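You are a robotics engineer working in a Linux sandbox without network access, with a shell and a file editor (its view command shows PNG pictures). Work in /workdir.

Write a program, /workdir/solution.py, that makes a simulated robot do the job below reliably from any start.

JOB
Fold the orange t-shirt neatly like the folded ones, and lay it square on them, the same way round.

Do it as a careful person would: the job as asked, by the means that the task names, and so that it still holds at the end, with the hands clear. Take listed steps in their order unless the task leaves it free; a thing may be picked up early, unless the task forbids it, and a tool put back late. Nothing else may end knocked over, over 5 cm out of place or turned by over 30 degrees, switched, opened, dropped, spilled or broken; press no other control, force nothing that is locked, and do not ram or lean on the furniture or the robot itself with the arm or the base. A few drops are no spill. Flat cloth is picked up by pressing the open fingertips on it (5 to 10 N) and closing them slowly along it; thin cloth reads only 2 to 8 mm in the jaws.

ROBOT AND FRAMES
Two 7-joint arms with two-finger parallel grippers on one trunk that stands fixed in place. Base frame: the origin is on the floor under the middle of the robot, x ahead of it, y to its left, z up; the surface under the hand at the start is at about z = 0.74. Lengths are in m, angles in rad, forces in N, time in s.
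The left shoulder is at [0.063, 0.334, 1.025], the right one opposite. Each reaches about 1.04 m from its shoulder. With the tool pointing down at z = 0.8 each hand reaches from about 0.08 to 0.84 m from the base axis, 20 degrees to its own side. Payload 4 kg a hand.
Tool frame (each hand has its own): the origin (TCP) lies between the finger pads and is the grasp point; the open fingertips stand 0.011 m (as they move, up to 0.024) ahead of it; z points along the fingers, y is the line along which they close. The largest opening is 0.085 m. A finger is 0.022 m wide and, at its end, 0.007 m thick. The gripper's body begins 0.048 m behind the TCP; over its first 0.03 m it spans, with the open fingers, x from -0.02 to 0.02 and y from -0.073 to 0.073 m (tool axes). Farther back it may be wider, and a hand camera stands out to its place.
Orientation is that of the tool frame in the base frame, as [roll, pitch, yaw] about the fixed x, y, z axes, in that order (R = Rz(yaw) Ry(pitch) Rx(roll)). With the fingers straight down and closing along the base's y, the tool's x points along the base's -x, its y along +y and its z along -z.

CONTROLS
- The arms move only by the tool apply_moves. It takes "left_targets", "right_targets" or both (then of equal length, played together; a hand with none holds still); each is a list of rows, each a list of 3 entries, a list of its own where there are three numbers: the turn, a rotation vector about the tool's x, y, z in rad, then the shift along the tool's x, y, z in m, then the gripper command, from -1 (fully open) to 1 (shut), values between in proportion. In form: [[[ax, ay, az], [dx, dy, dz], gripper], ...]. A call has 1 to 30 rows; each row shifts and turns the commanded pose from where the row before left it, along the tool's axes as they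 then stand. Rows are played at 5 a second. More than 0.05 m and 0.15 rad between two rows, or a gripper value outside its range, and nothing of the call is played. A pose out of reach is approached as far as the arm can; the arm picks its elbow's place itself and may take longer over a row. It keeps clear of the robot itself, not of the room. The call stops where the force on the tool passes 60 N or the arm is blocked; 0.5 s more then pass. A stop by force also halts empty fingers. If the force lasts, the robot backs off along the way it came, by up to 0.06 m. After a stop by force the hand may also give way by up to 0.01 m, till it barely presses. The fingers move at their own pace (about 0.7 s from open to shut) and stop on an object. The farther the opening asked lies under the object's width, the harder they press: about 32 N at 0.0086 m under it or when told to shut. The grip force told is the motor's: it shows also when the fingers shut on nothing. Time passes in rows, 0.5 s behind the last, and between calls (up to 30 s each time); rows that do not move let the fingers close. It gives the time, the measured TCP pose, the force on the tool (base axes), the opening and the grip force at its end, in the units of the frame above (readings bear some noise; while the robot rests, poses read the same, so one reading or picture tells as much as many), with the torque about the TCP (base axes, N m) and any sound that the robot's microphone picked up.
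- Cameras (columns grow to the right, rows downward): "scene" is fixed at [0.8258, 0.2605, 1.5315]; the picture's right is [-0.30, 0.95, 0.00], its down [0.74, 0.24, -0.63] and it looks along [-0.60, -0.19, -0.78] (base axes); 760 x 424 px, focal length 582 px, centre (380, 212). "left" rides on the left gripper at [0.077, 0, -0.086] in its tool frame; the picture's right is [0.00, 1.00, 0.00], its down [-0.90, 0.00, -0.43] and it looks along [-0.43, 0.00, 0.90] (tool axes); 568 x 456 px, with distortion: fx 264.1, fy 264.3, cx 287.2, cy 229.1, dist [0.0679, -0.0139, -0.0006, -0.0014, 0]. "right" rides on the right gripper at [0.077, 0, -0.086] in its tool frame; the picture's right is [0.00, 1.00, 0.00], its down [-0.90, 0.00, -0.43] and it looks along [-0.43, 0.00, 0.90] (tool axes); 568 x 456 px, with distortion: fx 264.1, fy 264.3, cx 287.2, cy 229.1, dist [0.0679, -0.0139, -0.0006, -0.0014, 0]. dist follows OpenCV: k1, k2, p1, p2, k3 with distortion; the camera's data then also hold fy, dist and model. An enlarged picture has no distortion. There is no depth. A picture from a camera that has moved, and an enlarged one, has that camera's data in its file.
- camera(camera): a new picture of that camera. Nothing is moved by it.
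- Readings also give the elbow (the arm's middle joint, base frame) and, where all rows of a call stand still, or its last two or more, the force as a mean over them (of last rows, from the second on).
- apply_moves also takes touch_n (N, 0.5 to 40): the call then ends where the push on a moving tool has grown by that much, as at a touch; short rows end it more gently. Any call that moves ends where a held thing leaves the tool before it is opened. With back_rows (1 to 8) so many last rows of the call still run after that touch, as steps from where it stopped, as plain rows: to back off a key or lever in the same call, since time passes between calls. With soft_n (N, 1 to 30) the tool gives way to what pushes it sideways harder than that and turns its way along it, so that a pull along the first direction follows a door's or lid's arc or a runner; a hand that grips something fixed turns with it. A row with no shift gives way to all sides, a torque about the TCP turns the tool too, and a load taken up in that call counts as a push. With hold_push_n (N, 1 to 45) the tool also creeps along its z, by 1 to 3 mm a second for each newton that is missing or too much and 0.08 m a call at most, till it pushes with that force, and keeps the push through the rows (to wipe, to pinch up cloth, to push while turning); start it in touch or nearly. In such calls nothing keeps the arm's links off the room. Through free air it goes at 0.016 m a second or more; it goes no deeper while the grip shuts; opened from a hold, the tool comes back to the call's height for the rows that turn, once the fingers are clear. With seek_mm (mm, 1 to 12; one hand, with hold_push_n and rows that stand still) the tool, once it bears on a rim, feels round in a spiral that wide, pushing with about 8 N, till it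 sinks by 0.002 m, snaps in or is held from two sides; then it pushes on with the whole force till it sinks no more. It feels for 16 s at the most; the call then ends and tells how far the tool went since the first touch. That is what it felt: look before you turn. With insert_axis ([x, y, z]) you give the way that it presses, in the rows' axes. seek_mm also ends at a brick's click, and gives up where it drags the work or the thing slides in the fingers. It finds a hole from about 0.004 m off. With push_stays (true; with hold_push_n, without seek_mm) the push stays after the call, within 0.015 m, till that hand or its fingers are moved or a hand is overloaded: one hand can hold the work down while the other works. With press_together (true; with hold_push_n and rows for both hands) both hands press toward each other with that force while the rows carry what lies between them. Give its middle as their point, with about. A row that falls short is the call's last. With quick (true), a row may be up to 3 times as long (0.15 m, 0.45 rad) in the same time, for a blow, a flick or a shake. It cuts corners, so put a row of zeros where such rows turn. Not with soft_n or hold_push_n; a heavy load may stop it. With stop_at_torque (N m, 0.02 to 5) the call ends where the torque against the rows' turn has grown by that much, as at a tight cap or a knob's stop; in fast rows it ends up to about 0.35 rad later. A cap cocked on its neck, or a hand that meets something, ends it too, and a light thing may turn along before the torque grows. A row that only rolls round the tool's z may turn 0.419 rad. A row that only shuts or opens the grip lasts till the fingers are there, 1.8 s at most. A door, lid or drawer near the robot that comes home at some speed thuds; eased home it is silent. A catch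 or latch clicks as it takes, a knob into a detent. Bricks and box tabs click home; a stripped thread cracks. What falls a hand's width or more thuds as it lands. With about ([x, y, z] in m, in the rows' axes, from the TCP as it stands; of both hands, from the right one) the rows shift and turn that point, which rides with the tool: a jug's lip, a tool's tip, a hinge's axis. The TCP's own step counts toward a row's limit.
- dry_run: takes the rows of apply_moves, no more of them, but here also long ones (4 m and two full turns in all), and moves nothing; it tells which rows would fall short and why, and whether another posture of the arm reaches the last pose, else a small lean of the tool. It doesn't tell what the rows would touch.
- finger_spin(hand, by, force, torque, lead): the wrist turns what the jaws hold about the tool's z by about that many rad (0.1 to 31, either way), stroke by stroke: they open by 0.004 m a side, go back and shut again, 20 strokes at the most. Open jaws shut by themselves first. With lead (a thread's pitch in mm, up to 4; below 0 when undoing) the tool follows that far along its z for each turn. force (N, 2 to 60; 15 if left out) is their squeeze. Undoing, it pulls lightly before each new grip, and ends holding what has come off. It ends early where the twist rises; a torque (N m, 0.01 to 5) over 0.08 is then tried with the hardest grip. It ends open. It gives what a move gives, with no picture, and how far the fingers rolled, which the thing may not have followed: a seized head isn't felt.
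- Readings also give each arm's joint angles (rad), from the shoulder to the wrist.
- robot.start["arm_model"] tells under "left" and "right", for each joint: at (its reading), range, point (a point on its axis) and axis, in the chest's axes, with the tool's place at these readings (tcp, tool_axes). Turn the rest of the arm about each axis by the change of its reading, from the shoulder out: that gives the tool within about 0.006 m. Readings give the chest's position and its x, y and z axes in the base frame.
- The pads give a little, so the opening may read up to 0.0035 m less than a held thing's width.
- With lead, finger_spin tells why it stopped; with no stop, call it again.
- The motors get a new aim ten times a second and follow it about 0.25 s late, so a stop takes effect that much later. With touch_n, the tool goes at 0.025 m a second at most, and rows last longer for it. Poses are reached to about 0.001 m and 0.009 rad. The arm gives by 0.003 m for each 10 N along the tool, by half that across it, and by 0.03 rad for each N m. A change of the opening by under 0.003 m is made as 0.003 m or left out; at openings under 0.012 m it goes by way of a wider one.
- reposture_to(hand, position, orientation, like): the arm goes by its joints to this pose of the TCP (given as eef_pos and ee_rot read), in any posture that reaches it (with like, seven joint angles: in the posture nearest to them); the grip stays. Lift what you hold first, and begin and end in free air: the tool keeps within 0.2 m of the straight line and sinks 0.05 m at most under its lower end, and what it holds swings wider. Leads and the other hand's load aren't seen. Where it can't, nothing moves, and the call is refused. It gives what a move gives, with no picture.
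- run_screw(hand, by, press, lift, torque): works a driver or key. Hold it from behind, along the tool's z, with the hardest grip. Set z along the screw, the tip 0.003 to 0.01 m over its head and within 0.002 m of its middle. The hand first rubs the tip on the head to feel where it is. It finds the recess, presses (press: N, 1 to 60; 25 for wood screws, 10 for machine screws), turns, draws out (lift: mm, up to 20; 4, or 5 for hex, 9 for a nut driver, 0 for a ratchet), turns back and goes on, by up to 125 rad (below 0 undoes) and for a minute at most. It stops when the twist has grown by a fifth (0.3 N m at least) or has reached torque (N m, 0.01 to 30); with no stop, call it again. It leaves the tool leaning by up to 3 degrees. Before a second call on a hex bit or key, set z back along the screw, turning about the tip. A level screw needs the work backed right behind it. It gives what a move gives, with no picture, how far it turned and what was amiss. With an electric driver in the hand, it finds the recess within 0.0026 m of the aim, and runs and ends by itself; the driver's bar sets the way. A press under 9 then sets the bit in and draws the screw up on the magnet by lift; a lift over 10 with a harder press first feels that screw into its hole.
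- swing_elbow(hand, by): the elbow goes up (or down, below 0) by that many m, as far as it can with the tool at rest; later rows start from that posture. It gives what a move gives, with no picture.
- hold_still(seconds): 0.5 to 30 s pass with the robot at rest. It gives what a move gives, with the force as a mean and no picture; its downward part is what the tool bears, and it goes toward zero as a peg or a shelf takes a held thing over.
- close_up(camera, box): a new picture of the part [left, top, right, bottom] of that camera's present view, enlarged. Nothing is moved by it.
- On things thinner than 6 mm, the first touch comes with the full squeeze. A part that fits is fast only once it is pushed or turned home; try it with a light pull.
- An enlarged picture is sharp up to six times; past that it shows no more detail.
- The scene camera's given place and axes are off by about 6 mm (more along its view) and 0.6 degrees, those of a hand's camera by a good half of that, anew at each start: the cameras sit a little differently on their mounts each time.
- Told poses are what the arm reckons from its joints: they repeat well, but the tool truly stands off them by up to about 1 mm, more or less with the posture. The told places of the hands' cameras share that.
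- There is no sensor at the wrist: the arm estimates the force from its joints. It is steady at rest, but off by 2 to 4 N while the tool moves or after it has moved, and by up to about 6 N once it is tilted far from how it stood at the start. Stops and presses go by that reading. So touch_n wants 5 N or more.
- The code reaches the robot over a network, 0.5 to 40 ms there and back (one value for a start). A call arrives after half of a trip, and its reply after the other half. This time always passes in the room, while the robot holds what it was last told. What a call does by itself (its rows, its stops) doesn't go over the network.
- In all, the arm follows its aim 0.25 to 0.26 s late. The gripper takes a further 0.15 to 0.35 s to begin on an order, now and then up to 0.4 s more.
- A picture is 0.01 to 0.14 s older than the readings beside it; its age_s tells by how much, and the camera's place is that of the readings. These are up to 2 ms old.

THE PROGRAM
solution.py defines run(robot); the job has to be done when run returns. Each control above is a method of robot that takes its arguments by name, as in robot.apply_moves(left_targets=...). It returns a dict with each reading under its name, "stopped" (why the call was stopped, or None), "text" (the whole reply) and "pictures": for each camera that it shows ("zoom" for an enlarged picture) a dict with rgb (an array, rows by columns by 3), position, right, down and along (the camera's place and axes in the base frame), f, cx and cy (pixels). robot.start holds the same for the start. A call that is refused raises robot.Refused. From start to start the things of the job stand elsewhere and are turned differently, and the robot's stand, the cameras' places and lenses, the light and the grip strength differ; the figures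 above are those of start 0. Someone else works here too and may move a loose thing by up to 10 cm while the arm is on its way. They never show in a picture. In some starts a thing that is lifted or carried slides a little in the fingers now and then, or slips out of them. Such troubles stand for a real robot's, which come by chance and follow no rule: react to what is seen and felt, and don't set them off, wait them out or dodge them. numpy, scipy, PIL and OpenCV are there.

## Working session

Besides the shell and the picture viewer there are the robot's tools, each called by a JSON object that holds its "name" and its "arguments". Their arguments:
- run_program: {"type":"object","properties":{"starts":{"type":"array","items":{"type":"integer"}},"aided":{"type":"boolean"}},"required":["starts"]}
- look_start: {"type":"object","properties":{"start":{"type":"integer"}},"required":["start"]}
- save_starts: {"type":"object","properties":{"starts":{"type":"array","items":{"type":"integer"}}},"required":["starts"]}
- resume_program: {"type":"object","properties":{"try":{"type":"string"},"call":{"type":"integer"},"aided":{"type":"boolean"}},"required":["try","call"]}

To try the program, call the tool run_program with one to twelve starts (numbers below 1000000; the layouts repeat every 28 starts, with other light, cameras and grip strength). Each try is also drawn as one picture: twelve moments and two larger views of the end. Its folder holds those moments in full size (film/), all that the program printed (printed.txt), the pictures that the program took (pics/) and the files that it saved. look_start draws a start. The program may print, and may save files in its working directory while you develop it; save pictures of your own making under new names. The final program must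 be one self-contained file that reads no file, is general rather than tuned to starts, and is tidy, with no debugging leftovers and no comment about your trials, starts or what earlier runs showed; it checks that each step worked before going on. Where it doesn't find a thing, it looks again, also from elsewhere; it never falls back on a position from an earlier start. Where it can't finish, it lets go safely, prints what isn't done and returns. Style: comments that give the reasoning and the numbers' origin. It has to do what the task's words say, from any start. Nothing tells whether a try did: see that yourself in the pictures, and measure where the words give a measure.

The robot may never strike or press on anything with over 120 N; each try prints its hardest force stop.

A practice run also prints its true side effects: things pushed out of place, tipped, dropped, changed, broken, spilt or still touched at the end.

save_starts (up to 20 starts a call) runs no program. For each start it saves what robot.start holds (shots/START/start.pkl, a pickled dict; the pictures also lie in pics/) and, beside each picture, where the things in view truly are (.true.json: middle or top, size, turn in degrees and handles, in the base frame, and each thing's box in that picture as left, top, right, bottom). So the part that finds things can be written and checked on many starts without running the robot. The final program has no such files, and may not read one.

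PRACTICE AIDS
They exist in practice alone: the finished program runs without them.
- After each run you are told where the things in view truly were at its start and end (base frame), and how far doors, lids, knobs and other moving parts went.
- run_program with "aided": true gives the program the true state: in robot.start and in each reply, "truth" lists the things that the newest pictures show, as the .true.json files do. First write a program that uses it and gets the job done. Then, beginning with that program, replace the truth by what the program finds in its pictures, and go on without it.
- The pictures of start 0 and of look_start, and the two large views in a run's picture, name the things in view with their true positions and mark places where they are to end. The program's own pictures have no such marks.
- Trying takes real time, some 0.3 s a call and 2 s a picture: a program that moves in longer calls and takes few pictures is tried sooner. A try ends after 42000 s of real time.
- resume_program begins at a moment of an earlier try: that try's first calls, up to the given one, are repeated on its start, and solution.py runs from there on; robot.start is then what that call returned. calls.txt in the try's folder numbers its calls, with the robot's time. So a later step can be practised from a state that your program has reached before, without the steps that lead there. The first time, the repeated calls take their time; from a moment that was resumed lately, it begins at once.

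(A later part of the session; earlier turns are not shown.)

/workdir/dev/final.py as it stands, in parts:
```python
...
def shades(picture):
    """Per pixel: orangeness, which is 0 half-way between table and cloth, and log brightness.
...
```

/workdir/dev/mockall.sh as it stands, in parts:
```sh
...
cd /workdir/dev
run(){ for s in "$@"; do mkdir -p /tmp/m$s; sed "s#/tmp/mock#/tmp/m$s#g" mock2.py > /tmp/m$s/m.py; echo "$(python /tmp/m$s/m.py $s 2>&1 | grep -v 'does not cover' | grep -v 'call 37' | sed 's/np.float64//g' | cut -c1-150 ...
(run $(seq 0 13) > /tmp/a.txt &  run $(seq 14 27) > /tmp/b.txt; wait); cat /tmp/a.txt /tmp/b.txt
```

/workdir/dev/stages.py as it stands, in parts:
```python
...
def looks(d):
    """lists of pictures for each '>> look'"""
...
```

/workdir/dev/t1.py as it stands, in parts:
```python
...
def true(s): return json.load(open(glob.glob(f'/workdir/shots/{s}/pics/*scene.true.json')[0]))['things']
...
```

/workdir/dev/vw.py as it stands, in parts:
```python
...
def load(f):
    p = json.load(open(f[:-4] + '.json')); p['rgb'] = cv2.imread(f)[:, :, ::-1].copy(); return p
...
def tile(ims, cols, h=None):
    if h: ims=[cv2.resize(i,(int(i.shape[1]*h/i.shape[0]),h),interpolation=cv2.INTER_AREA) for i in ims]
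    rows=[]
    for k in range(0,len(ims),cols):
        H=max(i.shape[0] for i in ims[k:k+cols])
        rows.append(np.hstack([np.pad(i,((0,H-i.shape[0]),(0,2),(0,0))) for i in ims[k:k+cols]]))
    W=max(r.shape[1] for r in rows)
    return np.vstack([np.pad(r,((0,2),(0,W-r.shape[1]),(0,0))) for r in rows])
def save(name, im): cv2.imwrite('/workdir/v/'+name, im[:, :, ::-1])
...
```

View /workdir/v/p1.jpg

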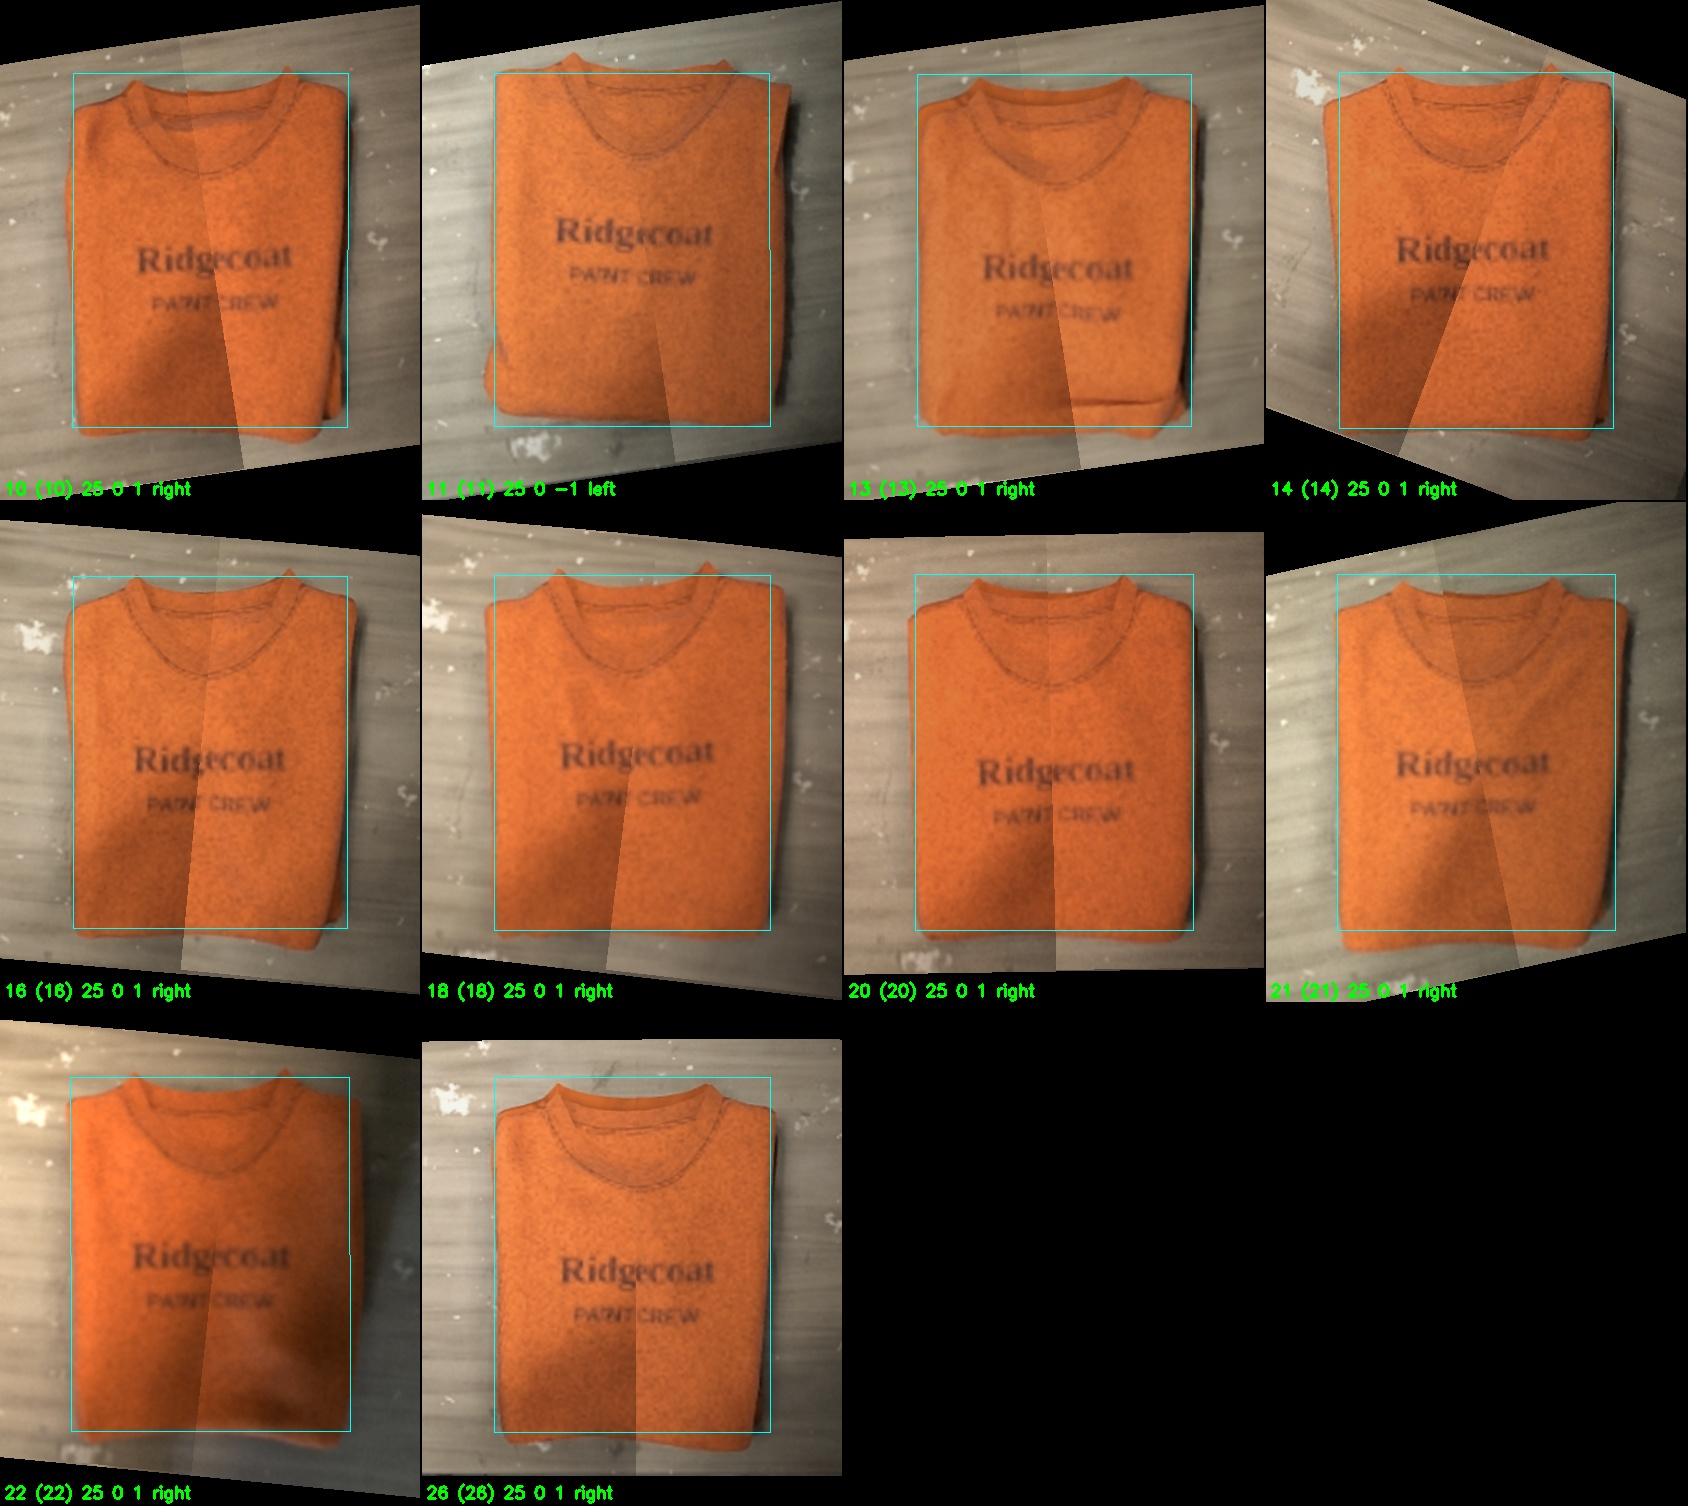

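```bash
cd /workdir; for s in 10 11 13 14 16 18 20 21 22 26; do echo $s $(grep "^       T" runs/031_start$s/log.txt | tail -1 | cut -c9-170); done; python - <<'E'
import json,glob
f=glob.glob('/workdir/shots/10/pics/*scene*.true.json')[0]; print(open(f).read()[:1500])
E
sed -n '/>> fold_onto_pile/,$p' runs/031_start25/log.txt | grep -v "^       T" | sed 's/np.float64//g' | cut -c1-330 | head -50
```

```text
10 {'centre': [0.552, -0.409, 0.793], 'corners': [[0.723, -0.298, 0.801], [0.405, -0.256, 0.794], [0.369, -0.492, 0.793], [0.701, -0.568, 0.794]], 'top_z': 0.817, '
11 {'centre': [0.609, -0.11, 0.791], 'corners': [[0.801, 0.005, 0.792], [0.484, 0.052, 0.804], [0.426, -0.215, 0.805], [0.747, -0.285, 0.803]], 'top_z': 0.823, 'own
13 {'centre': [0.592, -0.353, 0.794], 'corners': [[0.759, -0.244, 0.805], [0.47, -0.197, 0.802], [0.429, -0.43, 0.808], [0.734, -0.509, 0.791]], 'top_z': 0.831, 'ow
14 {'centre': [0.517, -0.461, 0.792], 'corners': [[0.724, -0.53, 0.792], [0.617, -0.267, 0.79], [0.321, -0.392, 0.805], [0.396, -0.626, 0.805]], 'top_z': 0.816, 'ow
16 {'centre': [0.511, -0.428, 0.793], 'corners': [[0.688, -0.556, 0.79], [0.653, -0.274, 0.795], [0.342, -0.311, 0.808], [0.352, -0.548, 0.803]], 'top_z': 0.82, 'ow
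18 {'centre': [0.55, -0.465, 0.792], 'corners': [[0.735, -0.59, 0.793], [0.686, -0.295, 0.788], [0.371, -0.346, 0.807], [0.403, -0.601, 0.81]], 'top_z': 0.822, 'own
20 {'centre': [0.474, -0.468, 0.792], 'corners': [[0.634, -0.603, 0.789], [0.63, -0.326, 0.798], [0.312, -0.335, 0.801], [0.313, -0.589, 0.802]], 'top_z': 0.817, 'o
21 {'centre': [0.481, -0.448, 0.792], 'corners': [[0.67, -0.34, 0.791], [0.336, -0.286, 0.794], [0.298, -0.521, 0.794], [0.614, -0.628, 0.795]], 'top_z': 0.819, 'ow
22 {'centre': [0.482, -0.443, 0.792], 'corners': [[0.664, -0.564, 0.792], [0.63, -0.279, 0.795], [0.313, -0.321, 0.806], [0.325, -0.575, 0.808]], 'top_z': 0.82, 'ow
26 {'centre': [0.542, -0.475, 0.793], 'corners': [[0.705, -0.617, 0.785], [0.7, -0.343, 0.806], [0.379, -0.35, 0.803], [0.376, -0.588, 0.802]], 'top_z': 0.819, 'own
{"time_s": 0.0, "things": [{"name": "orange t-shirt", "centre": [0.55, 0.036, 0.764], "corners": [[0.725, 0.102, 0.743], [0.49, 0.215, 0.742], [0.323, 0.004, 0.746], [0.644, -0.174, 0.743]], "top_z": 0.823, "own_corners": [[0.4, 0.134, 0.742], [0.336, 0.044, 0.755], [0.598, -0.155, 0.741], [0.482, 0.126, 0.775]], "lies_open": 0.27, "neck": [0.704, 0.03, 0.742], "box": [348, 251, 625, 424]}, {"name": "folded orange t-shirt", "centre": [0.571, -0.409, 0.769], "size": [0.286, 0.372, 0.02], "yaw": -99.0, "tilt": 0, "foot_top_z": [0.76, 0.779], "box": [172, 410, 224, 424]}, {"name": "folded orange t-shirt", "centre": [0.574, -0.419, 0.749], "size": [0.286, 0.372, 0.02], "yaw": -101.0, "tilt": 0, "foot_top_z": [0.736, 0.762]}]}
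>> fold_onto_pile
>> take
   option 1 right 0.025 0.004 [((0.0), 16, (36.0)), ((0.0), -2, (9.0))] 0.353 -2.3 0.316
   option 1 left 0.026 0.003 [((0.0), -2, (0.0)), ((0.0), 22, (33.0))] 0.353 -2.3 0.316
   option -1 right 0.033 0.003 [((0.0), -2, (0.0)), ((0.0), -2, (0.0))] 0.353 -2.3 0.332
   option -1 left 0.032 0.002 [((0.0), -2, (6.0)), ((0.0), -2, (3.0))] 0.353 -2.3 0.332
   chosen 1 right
   lean right 36.0 16 11/34 11/34 11/34 11/34 13/35 12/30 13/29 12/28 11/28 7/27 4/25 3/25 3/25 | 2/21 0/17 0/11 0/7 0/3 0/1 | 0/0 0/0 0/0 0/0 0/0 0/0 0/0 |
   lean left 9.0 -2 0/8 0/8 0/8 0/8 0/8 0/8 0/8 -6/8 -18/9 -24/9 -33/9 -33/9 -36/9 | -33/9 -33/9 -36/9 -36/9 -39/6 -39/6 | -36/9 -24/9 -18/9 -15/9 -9/9 -2/9 0/9 |
#103 [ 2934s] t=191.2 apply10 l [0.518, 0.568, 1.202] w=0.0852 F=[-1.3, -0.6, 0.2] r [0.517, -0.335, 1.204] w=0.0848 F=[0.9, 1.1, -0.4] 
       J [-0.63, 0.44, -0.22, 0.81, 0.02, 1.75, 0.45] [0.1, 0.25, 0.18, 1.08, -0.05, 1.66, 0.06]
#104 [ 2945s] t=196.0 apply15 l [0.517, 0.568, 1.202] w=0.0852 F=[-0.3, -0.1, -0.4] r [0.661, 0.233, 0.968] w=0.0695 F=[0.0, 2.9, -1.3] 
       J [-0.63, 0.44, -0.22, 0.82, 0.02, 1.75, 0.45] [0.91, 1.0, 0.12, 0.7, 0.3, 0.94, -0.72]
#105 [ 2948s] t=197.2 apply3 l [0.517, 0.568, 1.203] w=0.0852 F=[-0.3, -0.2, 0.6] r [0.688, 0.258, 0.858] w=0.0695 F=[0.5, 1.0, 0.1] 
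       J [-0.63, 0.44, -0.22, 0.82, 0.02, 1.75, 0.45] [0.9, 1.22, 0.13, 0.55, 0.3, 0.87, -0.74]
#106 [ 2956s] t=200.5 apply9 l [0.412, 0.273, 0.966] w=0.0704 F=[-0.5, 0.7, 0.7] r [0.687, 0.258, 0.856] w=0.0695 F=[-0.3, 1.0, -1.6] 
       J [-0.21, 0.13, -0.42, 2.03, 0.1, 0.84, -0.23] [0.9, 1.22, 0.13, 0.56, 0.3, 0.86, -0.74]
#107 [ 2959s] t=201.2 apply3 l [0.414, 0.273, 0.957] w=0.0704 F=[0.0, 0.3, 0.1] r [0.687, 0.258, 0.856] w=0.0695 F=[-0.3, 0.9, -1.5] ['left hand out of reach, approached as far as the arm can: row 1 (row 1: the arm would meet the other arm; short by 0.028 m and 0.0 rad)']
       J [-0.2, 0.15, -0.42, 2.04, 0.11, 0.81, -0.25] [0.9, 1.22, 0.13, 0.56, 0.3, 0.86, -0.74]
#108 [ 2961s] t=202.0 apply3 l [0.414, 0.273, 0.957] w=0.0704 F=[-0.2, 0.2, 0.1] r [0.687, 0.258, 0.856] w=0.0695 F=[-0.4, 0.9, -1.4] ['left hand out of reach, approached as far as the arm can: row 1 (row 1: the arm would meet the other arm; short by 0.034 m and 0.0 rad)']
       J [-0.2, 0.15, -0.42, 2.04, 0.11, 0.81, -0.25] [0.9, 1.22, 0.13, 0.56, 0.3, 0.86, -0.74]
#109 [ 2964s] t=202.7 apply3 l [0.414, 0.273, 0.957] w=0.0704 F=[-0.1, 0.1, 0.1] r [0.687, 0.258, 0.856] w=0.0695 F=[-0.3, 0.9, -1.5] ['left hand out of reach, approached as far as the arm can: row 1 (row 1: the arm would meet the other arm; short by 0.034 m and 0.0 rad)']
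       J [-0.2, 0.15, -0.42, 2.04, 0.11, 0.81, -0.25] [0.9, 1.22, 0.13, 0.56, 0.3, 0.86, -0.74]
#110 [ 2966s] t=203.5 apply3 l [0.414, 0.273, 0.957] w=0.0704 F=[-0.2, 0.2, 0.0] r [0.687, 0.258, 0.856] w=0.0695 F=[-0.3, 0.9, -1.6] ['left hand out of reach, approached as far as the arm can: row 1 (row 1: the arm would meet the other arm; short by 0.034 m and 0.0 rad)']
       J [-0.2, 0.15, -0.42, 2.04, 0.11, 0.81, -0.25] [0.9, 1.22, 0.13, 0.56, 0.3, 0.86, -0.74]
#111 [ 2968s] t=204.2 apply3 l [0.414, 0.273, 0.957] w=0.0704 F=[-0.1, 0.2, 0.0] r [0.687, 0.258, 0.856] w=0.0695 F=[-0.4, 0.9, -1.5] ['left hand out of reach, approached as far as the arm can: row 1 (row 1: the arm would meet the other arm; short by 0.034 m and 0.0 rad)']
       J [-0.2, 0.15, -0.42, 2.04, 0.11, 0.81, -0.25] [0.9, 1.22, 0.13, 0.56, 0.3, 0.86, -0.74]
#112 [ 2970s] t=205.0 apply3 l [0.414, 0.273, 0.957] w=0.0704 F=[0.0, 0.1, -0.1] r [0.687, 0.258, 0.856] w=0.0695 F=[-0.4, 0.9, -1.5] ['left hand out of reach, approached as far as the arm can: row 1 (row 1: the arm would meet the other arm; short by 0.034 m and 0.0 rad)']
       J [-0.2, 0.15, -0.42, 2.04, 0.11, 0.81, -0.25] [0.9, 1.22, 0.13, 0.56, 0.3, 0.86, -0.74]
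>> put_down
#113 [ 2976s] t=206.9 apply6 l [0.414, 0.303, 0.992] w=0.0352 F=[-1.1, -1.4, -0.5] r [0.687, 0.288, 0.888] w=0.0355 F=[0.2, 1.5, -1.6] 
       J [-0.29, 0.09, -0.39, 1.98, 0.04, 0.93, -0.09] [0.9, 1.39, 0.11, 0.06, 0.26, 1.19, -0.67]
#114 [ 2982s] t=209.5 apply6 l [0.422, 0.521, 1.073] w=0.0352 F=[-0.4, 0.1, 0.3] r [0.653, 0.248, 0.974] w=0.0355 F=[-1.2, 1.4, -1.1] 
       J [-0.72, 0.16, -0.2, 1.62, -0.06, 1.24, 0.58] [0.95, 1.03, 0.2, 0.6, 0.21, 1.01, -0.69]
>> follow_pile
#115 [ 2988s] t=212.0 apply6 l [0.516, 0.331, 1.202] w=0.0852 F=[-1.1, 0.4, 0.1] r [0.653, 0.248, 0.974] w=0.0355 F=[-1.2, 1.4, -1.4] 
       J [-0.24, 0.27, -0.35, 1.08, 0.11, 1.66, -0.08] [0.95, 1.03, 0.2, 0.6, 0.21, 1.01, -0.69]
#116 [ 2996s] t=215.7 apply12 l [0.516, 0.331, 1.202] w=0.0852 F=[-0.3, 1.2, -0.7] r [0.5, -0.205, 1.204] w=0.0852 F=[-0.2, 1.8, -1.5] 
       J [-0.24, 0.27, -0.35, 1.08, 0.11, 1.66, -0.08] [0.44, 0.26, 0.19, 1.07, -0.01, 1.67, -0.25]
#117 camera right
#118 [ 3000s] t=217.1 apply4 l [0.516, 0.331, 1.202] w=0.0852 F=[0.0, 0.1, 0.9] r [0.499, -0.366, 1.202] w=0.0852 F=[0.2, 0.6, -0.1] 
       J [-0.24, 0.27, -0.35, 1.08, 0.11, 1.66, -0.08] [0.11, 0.2, 0.29, 1.14, -0.09, 1.65, 0.15]
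#119 camera right
   pile None [ 0.562 -0.285] -1.2 [0.353 0.276 0.775] table 0.3260000000000002 1.144000000000001
>> look
#120 [ 3005s] t=218.9 apply1 l [0.516, 0.331, 1.202] w=0.0852 F=[-0.8, -0.7, 0.0] r [0.517, -0.331, 1.203] w=0.0852 F=[0.7, 0.6, -1.1] 
       J [-0.24, 0.27, -0.35, 1.08, 0.11, 1.66, -0.08] [0.18, 0.25, 0.26, 1.09, -0.08, 1.66, 0.06]
#121 [ 3009s] t=220.4 apply5 l [0.557, 0.118, 1.202] w=0.0852 F=[-0.4, 0.7, -0.2] r [0.517, -0.331, 1.203] w=0.0852 F=[0.2, 1.1, -1.1] 
       J [0.3, 0.53, -0.36, 0.68, 0.28, 1.82, -0.52] [0.18, 0.25, 0.26, 1.09, -0.08, 1.66, 0.06]
#122 camera left
```

```bash
cd /workdir; cat dev/stages.py | head -40; grep -v "^       J" runs/031_start12/log.txt | sed -n '/>> spread/,$p' | grep -v camera | sed 's/np.float64//g' | cut -c1-250 | grep -v "^       T" | sed -n 1,60p; H=500 C=3 python dev/stages.py 031 0,1,2 12
```

```text
# stages.py RUN k [starts]: top view at the k-th look of each run (k may be a list a,b,c)
import sys,re
exec(open('/workdir/dev/t1.py').read())
def looks(d):
    """lists of pictures for each '>> look'"""
    fs=sorted(glob.glob(d+'/pics/*.png')); fs=[f for f in fs if '/000_' not in f]
    out=[];cur=None;i=0
    for l in open(d+'/log.txt'):
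        if l.startswith('>> '): 
            cur=[] ; out.append((l.split()[1],cur))
        elif re.match(r'#\d+ camera',l):
            if cur is not None and i<len(fs): cur.append(fs[i])
            i+=1
    return out
if __name__=='__main__':
    out=[]
    ds=sorted(glob.glob(f'/workdir/runs/{sys.argv[1]}_start*'),key=lambda d:int(d.split('start')[1]))
    ks=[int(k) for k in sys.argv[2].split(',')]
    for d in ds:
        s=int(d.split('start')[1])
        if len(sys.argv)>3 and str(s) not in sys.argv[3:]: continue
        L=[c for n,c in looks(d) if n=='look']
        for k in ks:
            if k>=len(L): continue
            ps=[load(f) for f in L[k] if 'left' in f][-3:]
            im=colour(ps); y=ps[0]['position'][1]
            im=np.clip(im*(200/np.percentile(im[...,0][im[...,0]>0],92)),0,255).astype(np.uint8)
            out.append(label(crop(im,0.15,1.13,y-0.36,y+0.36),f'{s} look{k}'))
    save('p.jpg',tile(out,int(os.environ.get('C',6)),int(os.environ.get('H',400))))
>> spread
>> take
#28 [  139s] t=50.8 apply13 l [0.45, 0.193, 0.962] w=0.0399 F=[-1.7, 2.2, 0.6] r [0.517, -0.412, 1.203] w=0.0852 F=[2.1, 0.0, -0.3] 
#29 [  147s] t=53.6 repos0 l [0.449, 0.192, 0.964] w=0.0399 F=[-1.6, 1.3, 0.2] r [0.517, -0.412, 1.203] w=0.0852 F=[2.1, 0.0, -0.2] 
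#30 [  153s] t=54.9 apply3 l [0.448, 0.192, 0.854] w=0.0399 F=[-1.1, 1.8, -0.8] r [0.517, -0.412, 1.203] w=0.0852 F=[2.2, -0.2, 0.0] 
#31 [  163s] t=58.5 apply12 l [0.448, 0.192, 0.854] w=0.0399 F=[-0.4, 1.5, -0.2] r [0.554, -0.15, 0.964] w=0.0399 F=[0.7, -0.1, 0.4] 
#32 [  167s] t=59.6 apply3 l [0.448, 0.192, 0.854] w=0.0399 F=[-0.5, 1.6, -0.3] r [0.553, -0.15, 0.854] w=0.0399 F=[1.9, -0.3, 1.2] 
>> lies_as_seen
   seen True
#35 [  605s] t=64.5 apply14 l [0.448, 0.193, 0.794] w=0.0065 F=[-0.2, -0.9, -0.4] r [0.554, -0.15, 0.794] w=0.0041 F=[0.5, -0.8, -0.9] 
   grasps {'left': ([0.448, 0.192], 90, 0, (0.0)), 'right': ([0.554, -0.15], -90, 0, (0.0))}
>> carry
#36 [ 1084s] t=71.8 apply30 l [0.739, 0.33, 0.962] w=0.0065 F=[1.1, 0.6, -0.9] r [0.739, -0.189, 0.962] w=0.0041 F=[1.7, 0.4, -0.8] 
#37 [ 1210s] t=74.1 apply5 l [0.833, 0.328, 0.812] w=0.0065 F=[-1.1, 0.0, 2.0] r [0.832, -0.189, 0.814] w=0.0041 F=[1.1, -0.4, 0.2] 
#38 [ 1291s] t=76.3 apply6 l [0.861, 0.328, 0.848] w=0.0355 F=[-0.7, 0.2, 0.9] r [0.861, -0.19, 0.849] w=0.0348 F=[1.7, -0.6, -0.3] 
#39 [ 1312s] t=78.4 apply3 l [0.802, 0.328, 0.928] w=0.0355 F=[0.0, 0.4, -0.2] r [0.804, -0.197, 0.93] w=0.0348 F=[0.7, 0.1, -0.5] 
>> follow_pile
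#40 [ 1322s] t=81.3 apply12 l [0.518, 0.33, 1.204] w=0.0852 F=[0.5, 1.2, -0.3] r [0.804, -0.197, 0.929] w=0.0348 F=[0.5, -0.6, 0.2] 
#41 [ 1333s] t=85.2 apply13 l [0.519, 0.329, 1.204] w=0.0852 F=[-1.2, 1.6, 1.0] r [0.436, -0.492, 1.202] w=0.0852 F=[1.5, -0.3, 0.7] 
#43 [ 1341s] t=87.4 apply4 l [0.519, 0.329, 1.204] w=0.0852 F=[-1.1, 1.8, 1.1] r [0.435, -0.332, 1.203] w=0.0852 F=[0.7, -0.6, 0.4] 
   pile None [ 0.498 -0.411] -12.0 [0.356 0.274 0.764] table 0.2180000000000001 1.034000000000001
>> look
#45 [ 1346s] t=88.8 apply3 l [0.519, 0.329, 1.204] w=0.0852 F=[-1.5, 1.6, -0.2] r [0.517, -0.381, 1.203] w=0.0852 F=[1.1, 0.6, 0.1] 
#46 [ 1352s] t=91.2 apply6 l [0.55, 0.084, 1.199] w=0.0852 F=[-1.1, -0.9, 0.7] r [0.517, -0.381, 1.203] w=0.0852 F=[2.1, -0.4, -0.5] 
#48 [ 1357s] t=93.0 apply5 l [0.337, 0.069, 1.203] w=0.0852 F=[-0.3, -0.2, 0.7] r [0.517, -0.381, 1.203] w=0.0852 F=[1.8, -1.0, -0.7] 
#50 [ 1364s] t=96.1 apply9 l [0.718, 0.148, 1.166] w=0.0852 F=[-0.1, 1.0, 0.3] r [0.517, -0.381, 1.203] w=0.0852 F=[2.2, -0.3, 0.3] 
>> lay_flat
>> take
#52 [ 1374s] t=99.7 apply9 l [0.429, 0.271, 0.962] w=0.0405 F=[-0.6, -0.2, 0.2] r [0.517, -0.381, 1.203] w=0.0852 F=[1.9, -0.9, 0.3] 
#53 [ 1378s] t=101.0 apply3 l [0.429, 0.272, 0.854] w=0.0405 F=[-0.7, 1.6, 1.0] r [0.517, -0.381, 1.204] w=0.0852 F=[1.8, -0.6, 0.2] 
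#54 [ 1386s] t=103.5 apply10 l [0.429, 0.272, 0.854] w=0.0405 F=[0.6, 0.5, 0.7] r [0.427, -0.021, 0.963] w=0.0405 F=[0.8, -1.0, 0.2] 
#55 [ 1389s] t=104.6 apply3 l [0.429, 0.272, 0.854] w=0.0405 F=[0.6, 0.5, 0.8] r [0.429, -0.021, 0.855] w=0.0405 F=[0.8, 0.5, -0.7] 
>> lies_as_seen
   seen True
#58 [ 1592s] t=110.3 apply14 l [0.427, 0.272, 0.794] w=0.0032 F=[-1.6, -0.9, -0.1] r [0.428, -0.022, 0.794] w=0.0027 F=[1.5, 0.7, -1.1] 
   grasps {'left': ([0.428, 0.272], 0, 0, (0.0)), 'right': ([0.428, -0.022], 0, 0, (0.0))}
>> carry
#59 [ 1748s] t=114.2 apply17 l [0.595, 0.211, 1.467] w=0.0032 F=[1.1, -8.0, -2.0] r [0.6, -0.138, 1.465] w=0.0032 F=[0.3, 8.7, -0.6] 
>> carry
#60 [ 1851s] t=117.3 apply12 l [0.855, 0.216, 1.3] w=0.0032 F=[0.9, -10.5, 0.4] r [0.854, -0.14, 1.301] w=0.0036 F=[1.6, 11.1, 0.2] 
>> carry
#61 [ 2026s] t=121.9 apply20 l [0.24, 0.212, 0.79] w=0.0032 F=[-1.9, -10.7, 0.8] r [0.244, -0.132, 0.79] w=0.0036 F=[0.7, 11.4, 0.1] 
#62 [ 2083s] t=124.4 apply6 l [0.209, 0.216, 0.824] w=0.0352 F=[-1.5, 0.7, 1.2] r [0.213, -0.137, 0.823] w=0.0355 F=[1.3, -0.5, -1.1] 
#63 [ 2086s] t=125.3 apply2 l [0.202, 0.216, 0.906] w=0.0352 F=[-2.2, 0.5, 0.3] r [0.211, -0.137, 0.903] w=0.0355 F=[2.3, -0.3, -1.6] 
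>> follow_pile
#64 [ 2093s] t=127.8 apply10 l [0.519, 0.329, 1.201] w=0.0852 F=[1.0, 2.8, 2.2] r [0.211, -0.137, 0.903] w=0.0355 F=[2.6, 0.4, -1.6] 
#65 [ 2102s] t=130.9 apply12 l [0.52, 0.329, 1.202] w=0.0852 F=[-0.4, 0.3, 1.9] r [0.435, -0.492, 1.204] w=0.0852 F=[0.8, -0.8, 0.0] 
#67 [ 2111s] t=133.4 repos0 l [0.52, 0.329, 1.202] w=0.0852 F=[-0.5, 0.7, 1.9] r [0.436, -0.331, 1.202] w=0.0852 F=[2.5, -1.8, -0.2] 
#68 [ 2114s] t=134.1 apply1 l [0.52, 0.329, 1.202] w=0.0852 F=[-0.5, 0.7, 2.0] r [0.436, -0.332, 1.203] w=0.0852 F=[2.5, -0.8, -1.2] 
   pile None [ 0.498 -0.411] -12.0 [0.356 0.274 0.764] table 0.2180000000000001 1.034000000000001
>> look
#70 [ 2121s] t=136.3 apply3 l [0.52, 0.329, 1.202] w=0.0852 F=[-0.8, 0.4, 2.3] r [0.516, -0.41, 1.204] w=0.0852 F=[2.0, 0.0, -0.5] 
#71 [ 2128s] t=139.0 apply7 l [0.548, 0.055, 1.2] w=0.0852 F=[1.3, 1.2, 0.3] r [0.516, -0.41, 1.204] w=0.0852 F=[2.0, -0.5, -0.9] 
#73 [ 2135s] t=141.3 apply5 l [0.338, 0.039, 1.201] w=0.0852 F=[0.1, 0.2, 0.9] r [0.516, -0.41, 1.204] w=0.0852 F=[2.0, -0.7, -1.0] 
#75 [ 2145s] t=144.4 apply9 l [0.698, 0.143, 1.165] w=0.0852 F=[1.0, 0.9, 0.8] r [0.516, -0.41, 1.204] w=0.0852 F=[1.7, -0.4, -0.9] 
```

View /workdir/v/p.jpg

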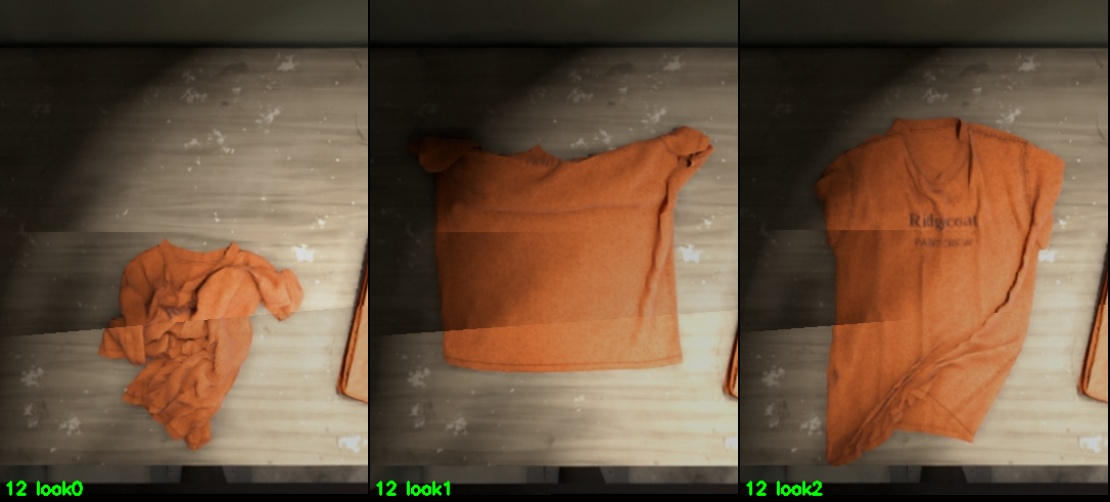

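```bash
cd /workdir; cat dev/t1.py; cat > dev/m12.py <<'E'
import sys
exec(open('/workdir/dev/stages.py').read().split("if __name__")[0])
d='/workdir/runs/031_start12'
L=[c for n,c in looks(d) if n=='look']
ps=[load(f) for f in L[1] if 'left' in f][-3:]
out=[]
for p in ps:
    s=shades(p); out.append(p['rgb'])
for p in ps:
    s=shades(p); out.append(np.dstack([np.clip(128+s[...,0]*400,0,255)]*3).astype(np.uint8)*np.where((s[...,0]>0)[...,None],[1,0,0],[1,1,1]).astype(np.uint8))
save('p.jpg',tile(out,3))
for p in ps:
    for r in (100,140,180,220): print([p['rgb'][r-2:r+3,c-2:c+3].mean((0,1)).round().astype(int).tolist() for c in range(220,520,40)])
    print()
E
python dev/m12.py
```

```text
import sys; sys.path.insert(0,'/workdir/dev')
import vw, glob, json, os
from vw import load, tile, label, save
src=''.join(open('/workdir/dev/src/'+f).read() for f in sorted(os.listdir('/workdir/dev/src')) if f.endswith('.py'))
exec(src)
def pics(run): return {os.path.basename(f)[:-4]: load(f) for f in sorted(glob.glob(f'/workdir/runs/{run}/pics/*.png'))}
def colour(ps, z=CLOTH):
    fin=np.zeros(GRID.shape[:2]); im=np.zeros((*fin.shape,3),np.uint8)
    for p in ps:
        u,v,f=project(p,GRID,z); m=f>fin; im[m]=cv2.remap(p['rgb'],u,v,cv2.INTER_LINEAR)[m]; fin[m]=f[m]
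    return im
def outline(im,m,c=(0,255,0)):
    im[m&~ndimage.binary_erosion(m)]=c; return im
def dot(im,p,c=(0,0,255),r=3):
    q=np.round((np.asarray(p)-GRID[0,0])/CELL).astype(int); cv2.circle(im,(int(q[1]),int(q[0])),r,c,-1)
def line(im,a,b,c=(0,255,255)):
    q=np.round((np.array([a,b])-GRID[0,0])/CELL).astype(int); cv2.line(im,(int(q[0,1]),int(q[0,0])),(int(q[1,1]),int(q[1,0])),c,1)
def crop(im,x0,x1,y0,y1):
    i=lambda v,k:max(0,int(round((v-GRID[0,0,k])/CELL)))
    return np.ascontiguousarray(im[i(x0,0):i(x0,0)+int((x1-x0)/CELL),i(y0,1):i(y0,1)+int((y1-y0)/CELL)][::-1,::-1])
def true(s): return json.load(open(glob.glob(f'/workdir/shots/{s}/pics/*scene.true.json')[0]))['things']
SS=[8,10,11,12,13,14,15,17,19,20,21,26]
[[128, 59, 26], [165, 79, 36], [214, 107, 51], [239, 130, 67], [242, 137, 75], [188, 167, 140], [221, 198, 166], [219, 196, 165]]
[[137, 64, 29], [181, 89, 43], [222, 114, 55], [243, 142, 80], [245, 144, 81], [247, 252, 247], [242, 229, 200], [241, 171, 113]]
[[143, 67, 31], [183, 89, 43], [240, 133, 70], [245, 149, 88], [244, 156, 101], [241, 226, 197], [223, 203, 173], [247, 188, 135]]
[[139, 66, 30], [227, 118, 58], [244, 145, 82], [246, 160, 101], [246, 171, 115], [245, 236, 209], [188, 102, 52], [246, 195, 144]]

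[[232, 118, 56], [252, 134, 67], [254, 157, 90], [255, 173, 109], [254, 177, 117], [254, 253, 223], [254, 239, 206], [255, 211, 157]]
[[217, 109, 54], [242, 126, 63], [252, 153, 88], [253, 170, 106], [253, 181, 119], [255, 255, 241], [201, 114, 62], [255, 213, 158]]
[[144, 126, 104], [180, 160, 131], [239, 220, 188], [254, 238, 206], [254, 241, 207], [255, 253, 225], [226, 198, 167], [255, 212, 158]]
[[119, 104, 84], [163, 144, 118], [214, 191, 160], [250, 231, 197], [254, 242, 207], [255, 244, 211], [254, 249, 221], [253, 235, 200]]

[[26, 22, 13], [30, 25, 17], [27, 22, 14], [66, 58, 47], [74, 64, 51], [102, 89, 73], [121, 106, 88], [118, 103, 84]]
[[29, 23, 15], [40, 32, 23], [77, 66, 53], [111, 96, 79], [132, 115, 94], [154, 138, 115], [158, 141, 116], [163, 146, 121]]
[[40, 15, 3], [49, 40, 31], [125, 64, 34], [126, 110, 92], [151, 94, 64], [216, 112, 59], [213, 112, 60], [188, 168, 141]]
[[56, 23, 6], [142, 67, 29], [178, 86, 41], [202, 101, 49], [231, 122, 60], [235, 126, 65], [201, 179, 150], [201, 177, 148]]
```

View /workdir/v/p.jpg

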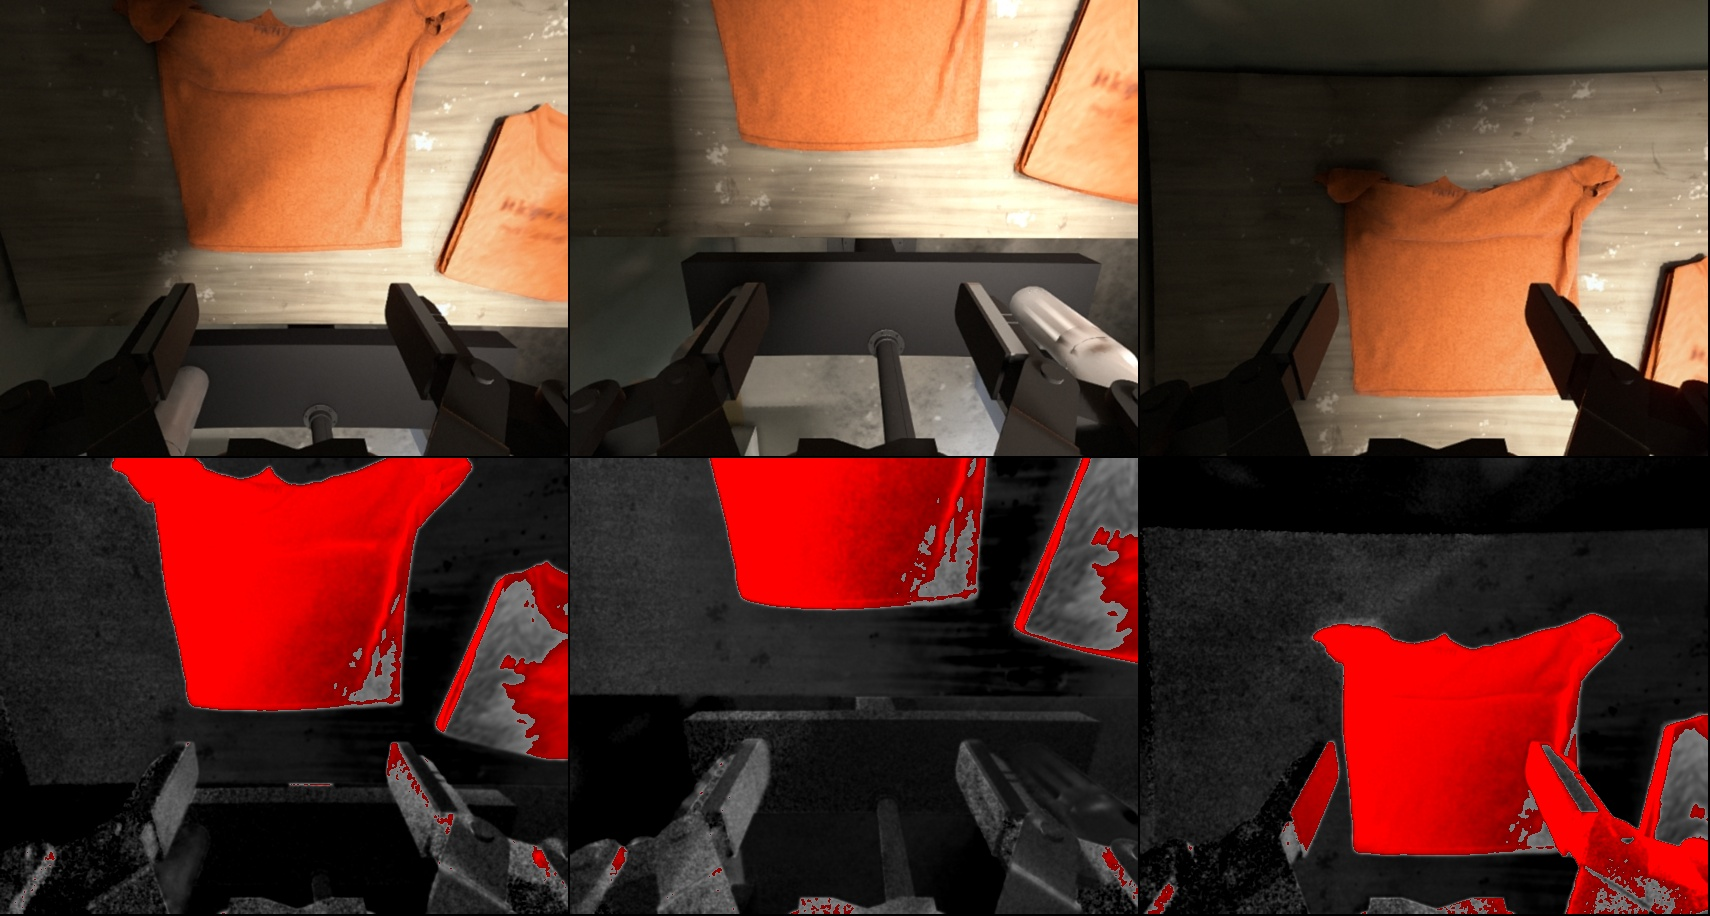

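{"name": "save_starts", "arguments": {"starts": [1001,1002,1003,1004,1005,1006,1007,1008,1009,1010,1011,1012,1013,1014,1015,1016,1017,1018,1019,1020]}}

```text
shots/1001: start.pkl, pics/000_scene.true.json, pics/000_right.true.json, pics/000_left.true.json
shots/1002: start.pkl, pics/000_scene.true.json, pics/000_right.true.json, pics/000_left.true.json
shots/1003: start.pkl, pics/000_scene.true.json, pics/000_right.true.json, pics/000_left.true.json
shots/1004: start.pkl, pics/000_scene.true.json, pics/000_right.true.json, pics/000_left.true.json
shots/1005: start.pkl, pics/000_scene.true.json, pics/000_right.true.json, pics/000_left.true.json
shots/1006: start.pkl, pics/000_scene.true.json, pics/000_right.true.json, pics/000_left.true.json
shots/1007: start.pkl, pics/000_scene.true.json, pics/000_right.true.json, pics/000_left.true.json
shots/1008: start.pkl, pics/000_scene.true.json, pics/000_right.true.json, pics/000_left.true.json
shots/1009: start.pkl, pics/000_scene.true.json, pics/000_right.true.json, pics/000_left.true.json
shots/1010: start.pkl, pics/000_scene.true.json, pics/000_right.true.json, pics/000_left.true.json
shots/1011: start.pkl, pics/000_scene.true.json, pics/000_right.true.json, pics/000_left.true.json
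shots/1012: start.pkl, pics/000_scene.true.json, pics/000_right.true.json, pics/000_left.true.json
shots/1013: start.pkl, pics/000_scene.true.json, pics/000_right.true.json, pics/000_left.true.json
shots/1014: start.pkl, pics/000_scene.true.json, pics/000_right.true.json, pics/000_left.true.json
shots/1015: start.pkl, pics/000_scene.true.json, pics/000_right.true.json, pics/000_left.true.json
shots/1016: start.pkl, pics/000_scene.true.json, pics/000_right.true.json, pics/000_left.true.json
shots/1017: start.pkl, pics/000_scene.true.json, pics/000_right.true.json, pics/000_left.true.json
shots/1018: start.pkl, pics/000_scene.true.json, pics/000_right.true.json, pics/000_left.true.json
shots/1019: start.pkl, pics/000_scene.true.json, pics/000_right.true.json, pics/000_left.true.json
shots/1020: start.pkl, pics/000_scene.true.json, pics/000_right.true.json, pics/000_left.true.json
```

{"name": "save_starts", "arguments": {"starts": [1021,1022,1023,1024,1025,1026,1027,1028,1029,1030,1031,1032,1033,1034,1035,1036,1037,1038,1039,1040]}}

```text
shots/1021: start.pkl, pics/000_scene.true.json, pics/000_right.true.json, pics/000_left.true.json
shots/1022: start.pkl, pics/000_scene.true.json, pics/000_right.true.json, pics/000_left.true.json
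shots/1023: start.pkl, pics/000_scene.true.json, pics/000_right.true.json, pics/000_left.true.json
shots/1024: start.pkl, pics/000_scene.true.json, pics/000_right.true.json, pics/000_left.true.json
shots/1025: start.pkl, pics/000_scene.true.json, pics/000_right.true.json, pics/000_left.true.json
shots/1026: start.pkl, pics/000_scene.true.json, pics/000_right.true.json, pics/000_left.true.json
shots/1027: start.pkl, pics/000_scene.true.json, pics/000_right.true.json, pics/000_left.true.json
shots/1028: start.pkl, pics/000_scene.true.json, pics/000_right.true.json, pics/000_left.true.json
shots/1029: start.pkl, pics/000_scene.true.json, pics/000_right.true.json, pics/000_left.true.json
shots/1030: start.pkl, pics/000_scene.true.json, pics/000_right.true.json, pics/000_left.true.json
shots/1031: start.pkl, pics/000_scene.true.json, pics/000_right.true.json, pics/000_left.true.json
shots/1032: start.pkl, pics/000_scene.true.json, pics/000_right.true.json, pics/000_left.true.json
shots/1033: start.pkl, pics/000_scene.true.json, pics/000_right.true.json, pics/000_left.true.json
shots/1034: start.pkl, pics/000_scene.true.json, pics/000_right.true.json, pics/000_left.true.json
shots/1035: start.pkl, pics/000_scene.true.json, pics/000_right.true.json, pics/000_left.true.json
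shots/1036: start.pkl, pics/000_scene.true.json, pics/000_right.true.json, pics/000_left.true.json
shots/1037: start.pkl, pics/000_scene.true.json, pics/000_right.true.json, pics/000_left.true.json
shots/1038: start.pkl, pics/000_scene.true.json, pics/000_right.true.json, pics/000_left.true.json
shots/1039: start.pkl, pics/000_scene.true.json, pics/000_right.true.json, pics/000_left.true.json
shots/1040: start.pkl, pics/000_scene.true.json, pics/000_right.true.json, pics/000_left.true.json
```

{"name": "save_starts", "arguments": {"starts": [1041,1042,1043,1044,1045,1046,1047,1048,1049,1050,1051,1052,1053,1054,1055,1056,1057,1058,1059,1060]}}

```text
shots/1041: start.pkl, pics/000_scene.true.json, pics/000_right.true.json, pics/000_left.true.json
shots/1042: start.pkl, pics/000_scene.true.json, pics/000_right.true.json, pics/000_left.true.json
shots/1043: start.pkl, pics/000_scene.true.json, pics/000_right.true.json, pics/000_left.true.json
shots/1044: start.pkl, pics/000_scene.true.json, pics/000_right.true.json, pics/000_left.true.json
shots/1045: start.pkl, pics/000_scene.true.json, pics/000_right.true.json, pics/000_left.true.json
shots/1046: start.pkl, pics/000_scene.true.json, pics/000_right.true.json, pics/000_left.true.json
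shots/1047: start.pkl, pics/000_scene.true.json, pics/000_right.true.json, pics/000_left.true.json
shots/1048: start.pkl, pics/000_scene.true.json, pics/000_right.true.json, pics/000_left.true.json
shots/1049: start.pkl, pics/000_scene.true.json, pics/000_right.true.json, pics/000_left.true.json
shots/1050: start.pkl, pics/000_scene.true.json, pics/000_right.true.json, pics/000_left.true.json
shots/1051: start.pkl, pics/000_scene.true.json, pics/000_right.true.json, pics/000_left.true.json
shots/1052: start.pkl, pics/000_scene.true.json, pics/000_right.true.json, pics/000_left.true.json
shots/1053: start.pkl, pics/000_scene.true.json, pics/000_right.true.json, pics/000_left.true.json
shots/1054: start.pkl, pics/000_scene.true.json, pics/000_right.true.json, pics/000_left.true.json
shots/1055: start.pkl, pics/000_scene.true.json, pics/000_right.true.json, pics/000_left.true.json
shots/1056: start.pkl, pics/000_scene.true.json, pics/000_right.true.json, pics/000_left.true.json
shots/1057: start.pkl, pics/000_scene.true.json, pics/000_right.true.json, pics/000_left.true.json
shots/1058: start.pkl, pics/000_scene.true.json, pics/000_right.true.json, pics/000_left.true.json
shots/1059: start.pkl, pics/000_scene.true.json, pics/000_right.true.json, pics/000_left.true.json
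shots/1060: start.pkl, pics/000_scene.true.json, pics/000_right.true.json, pics/000_left.true.json
```

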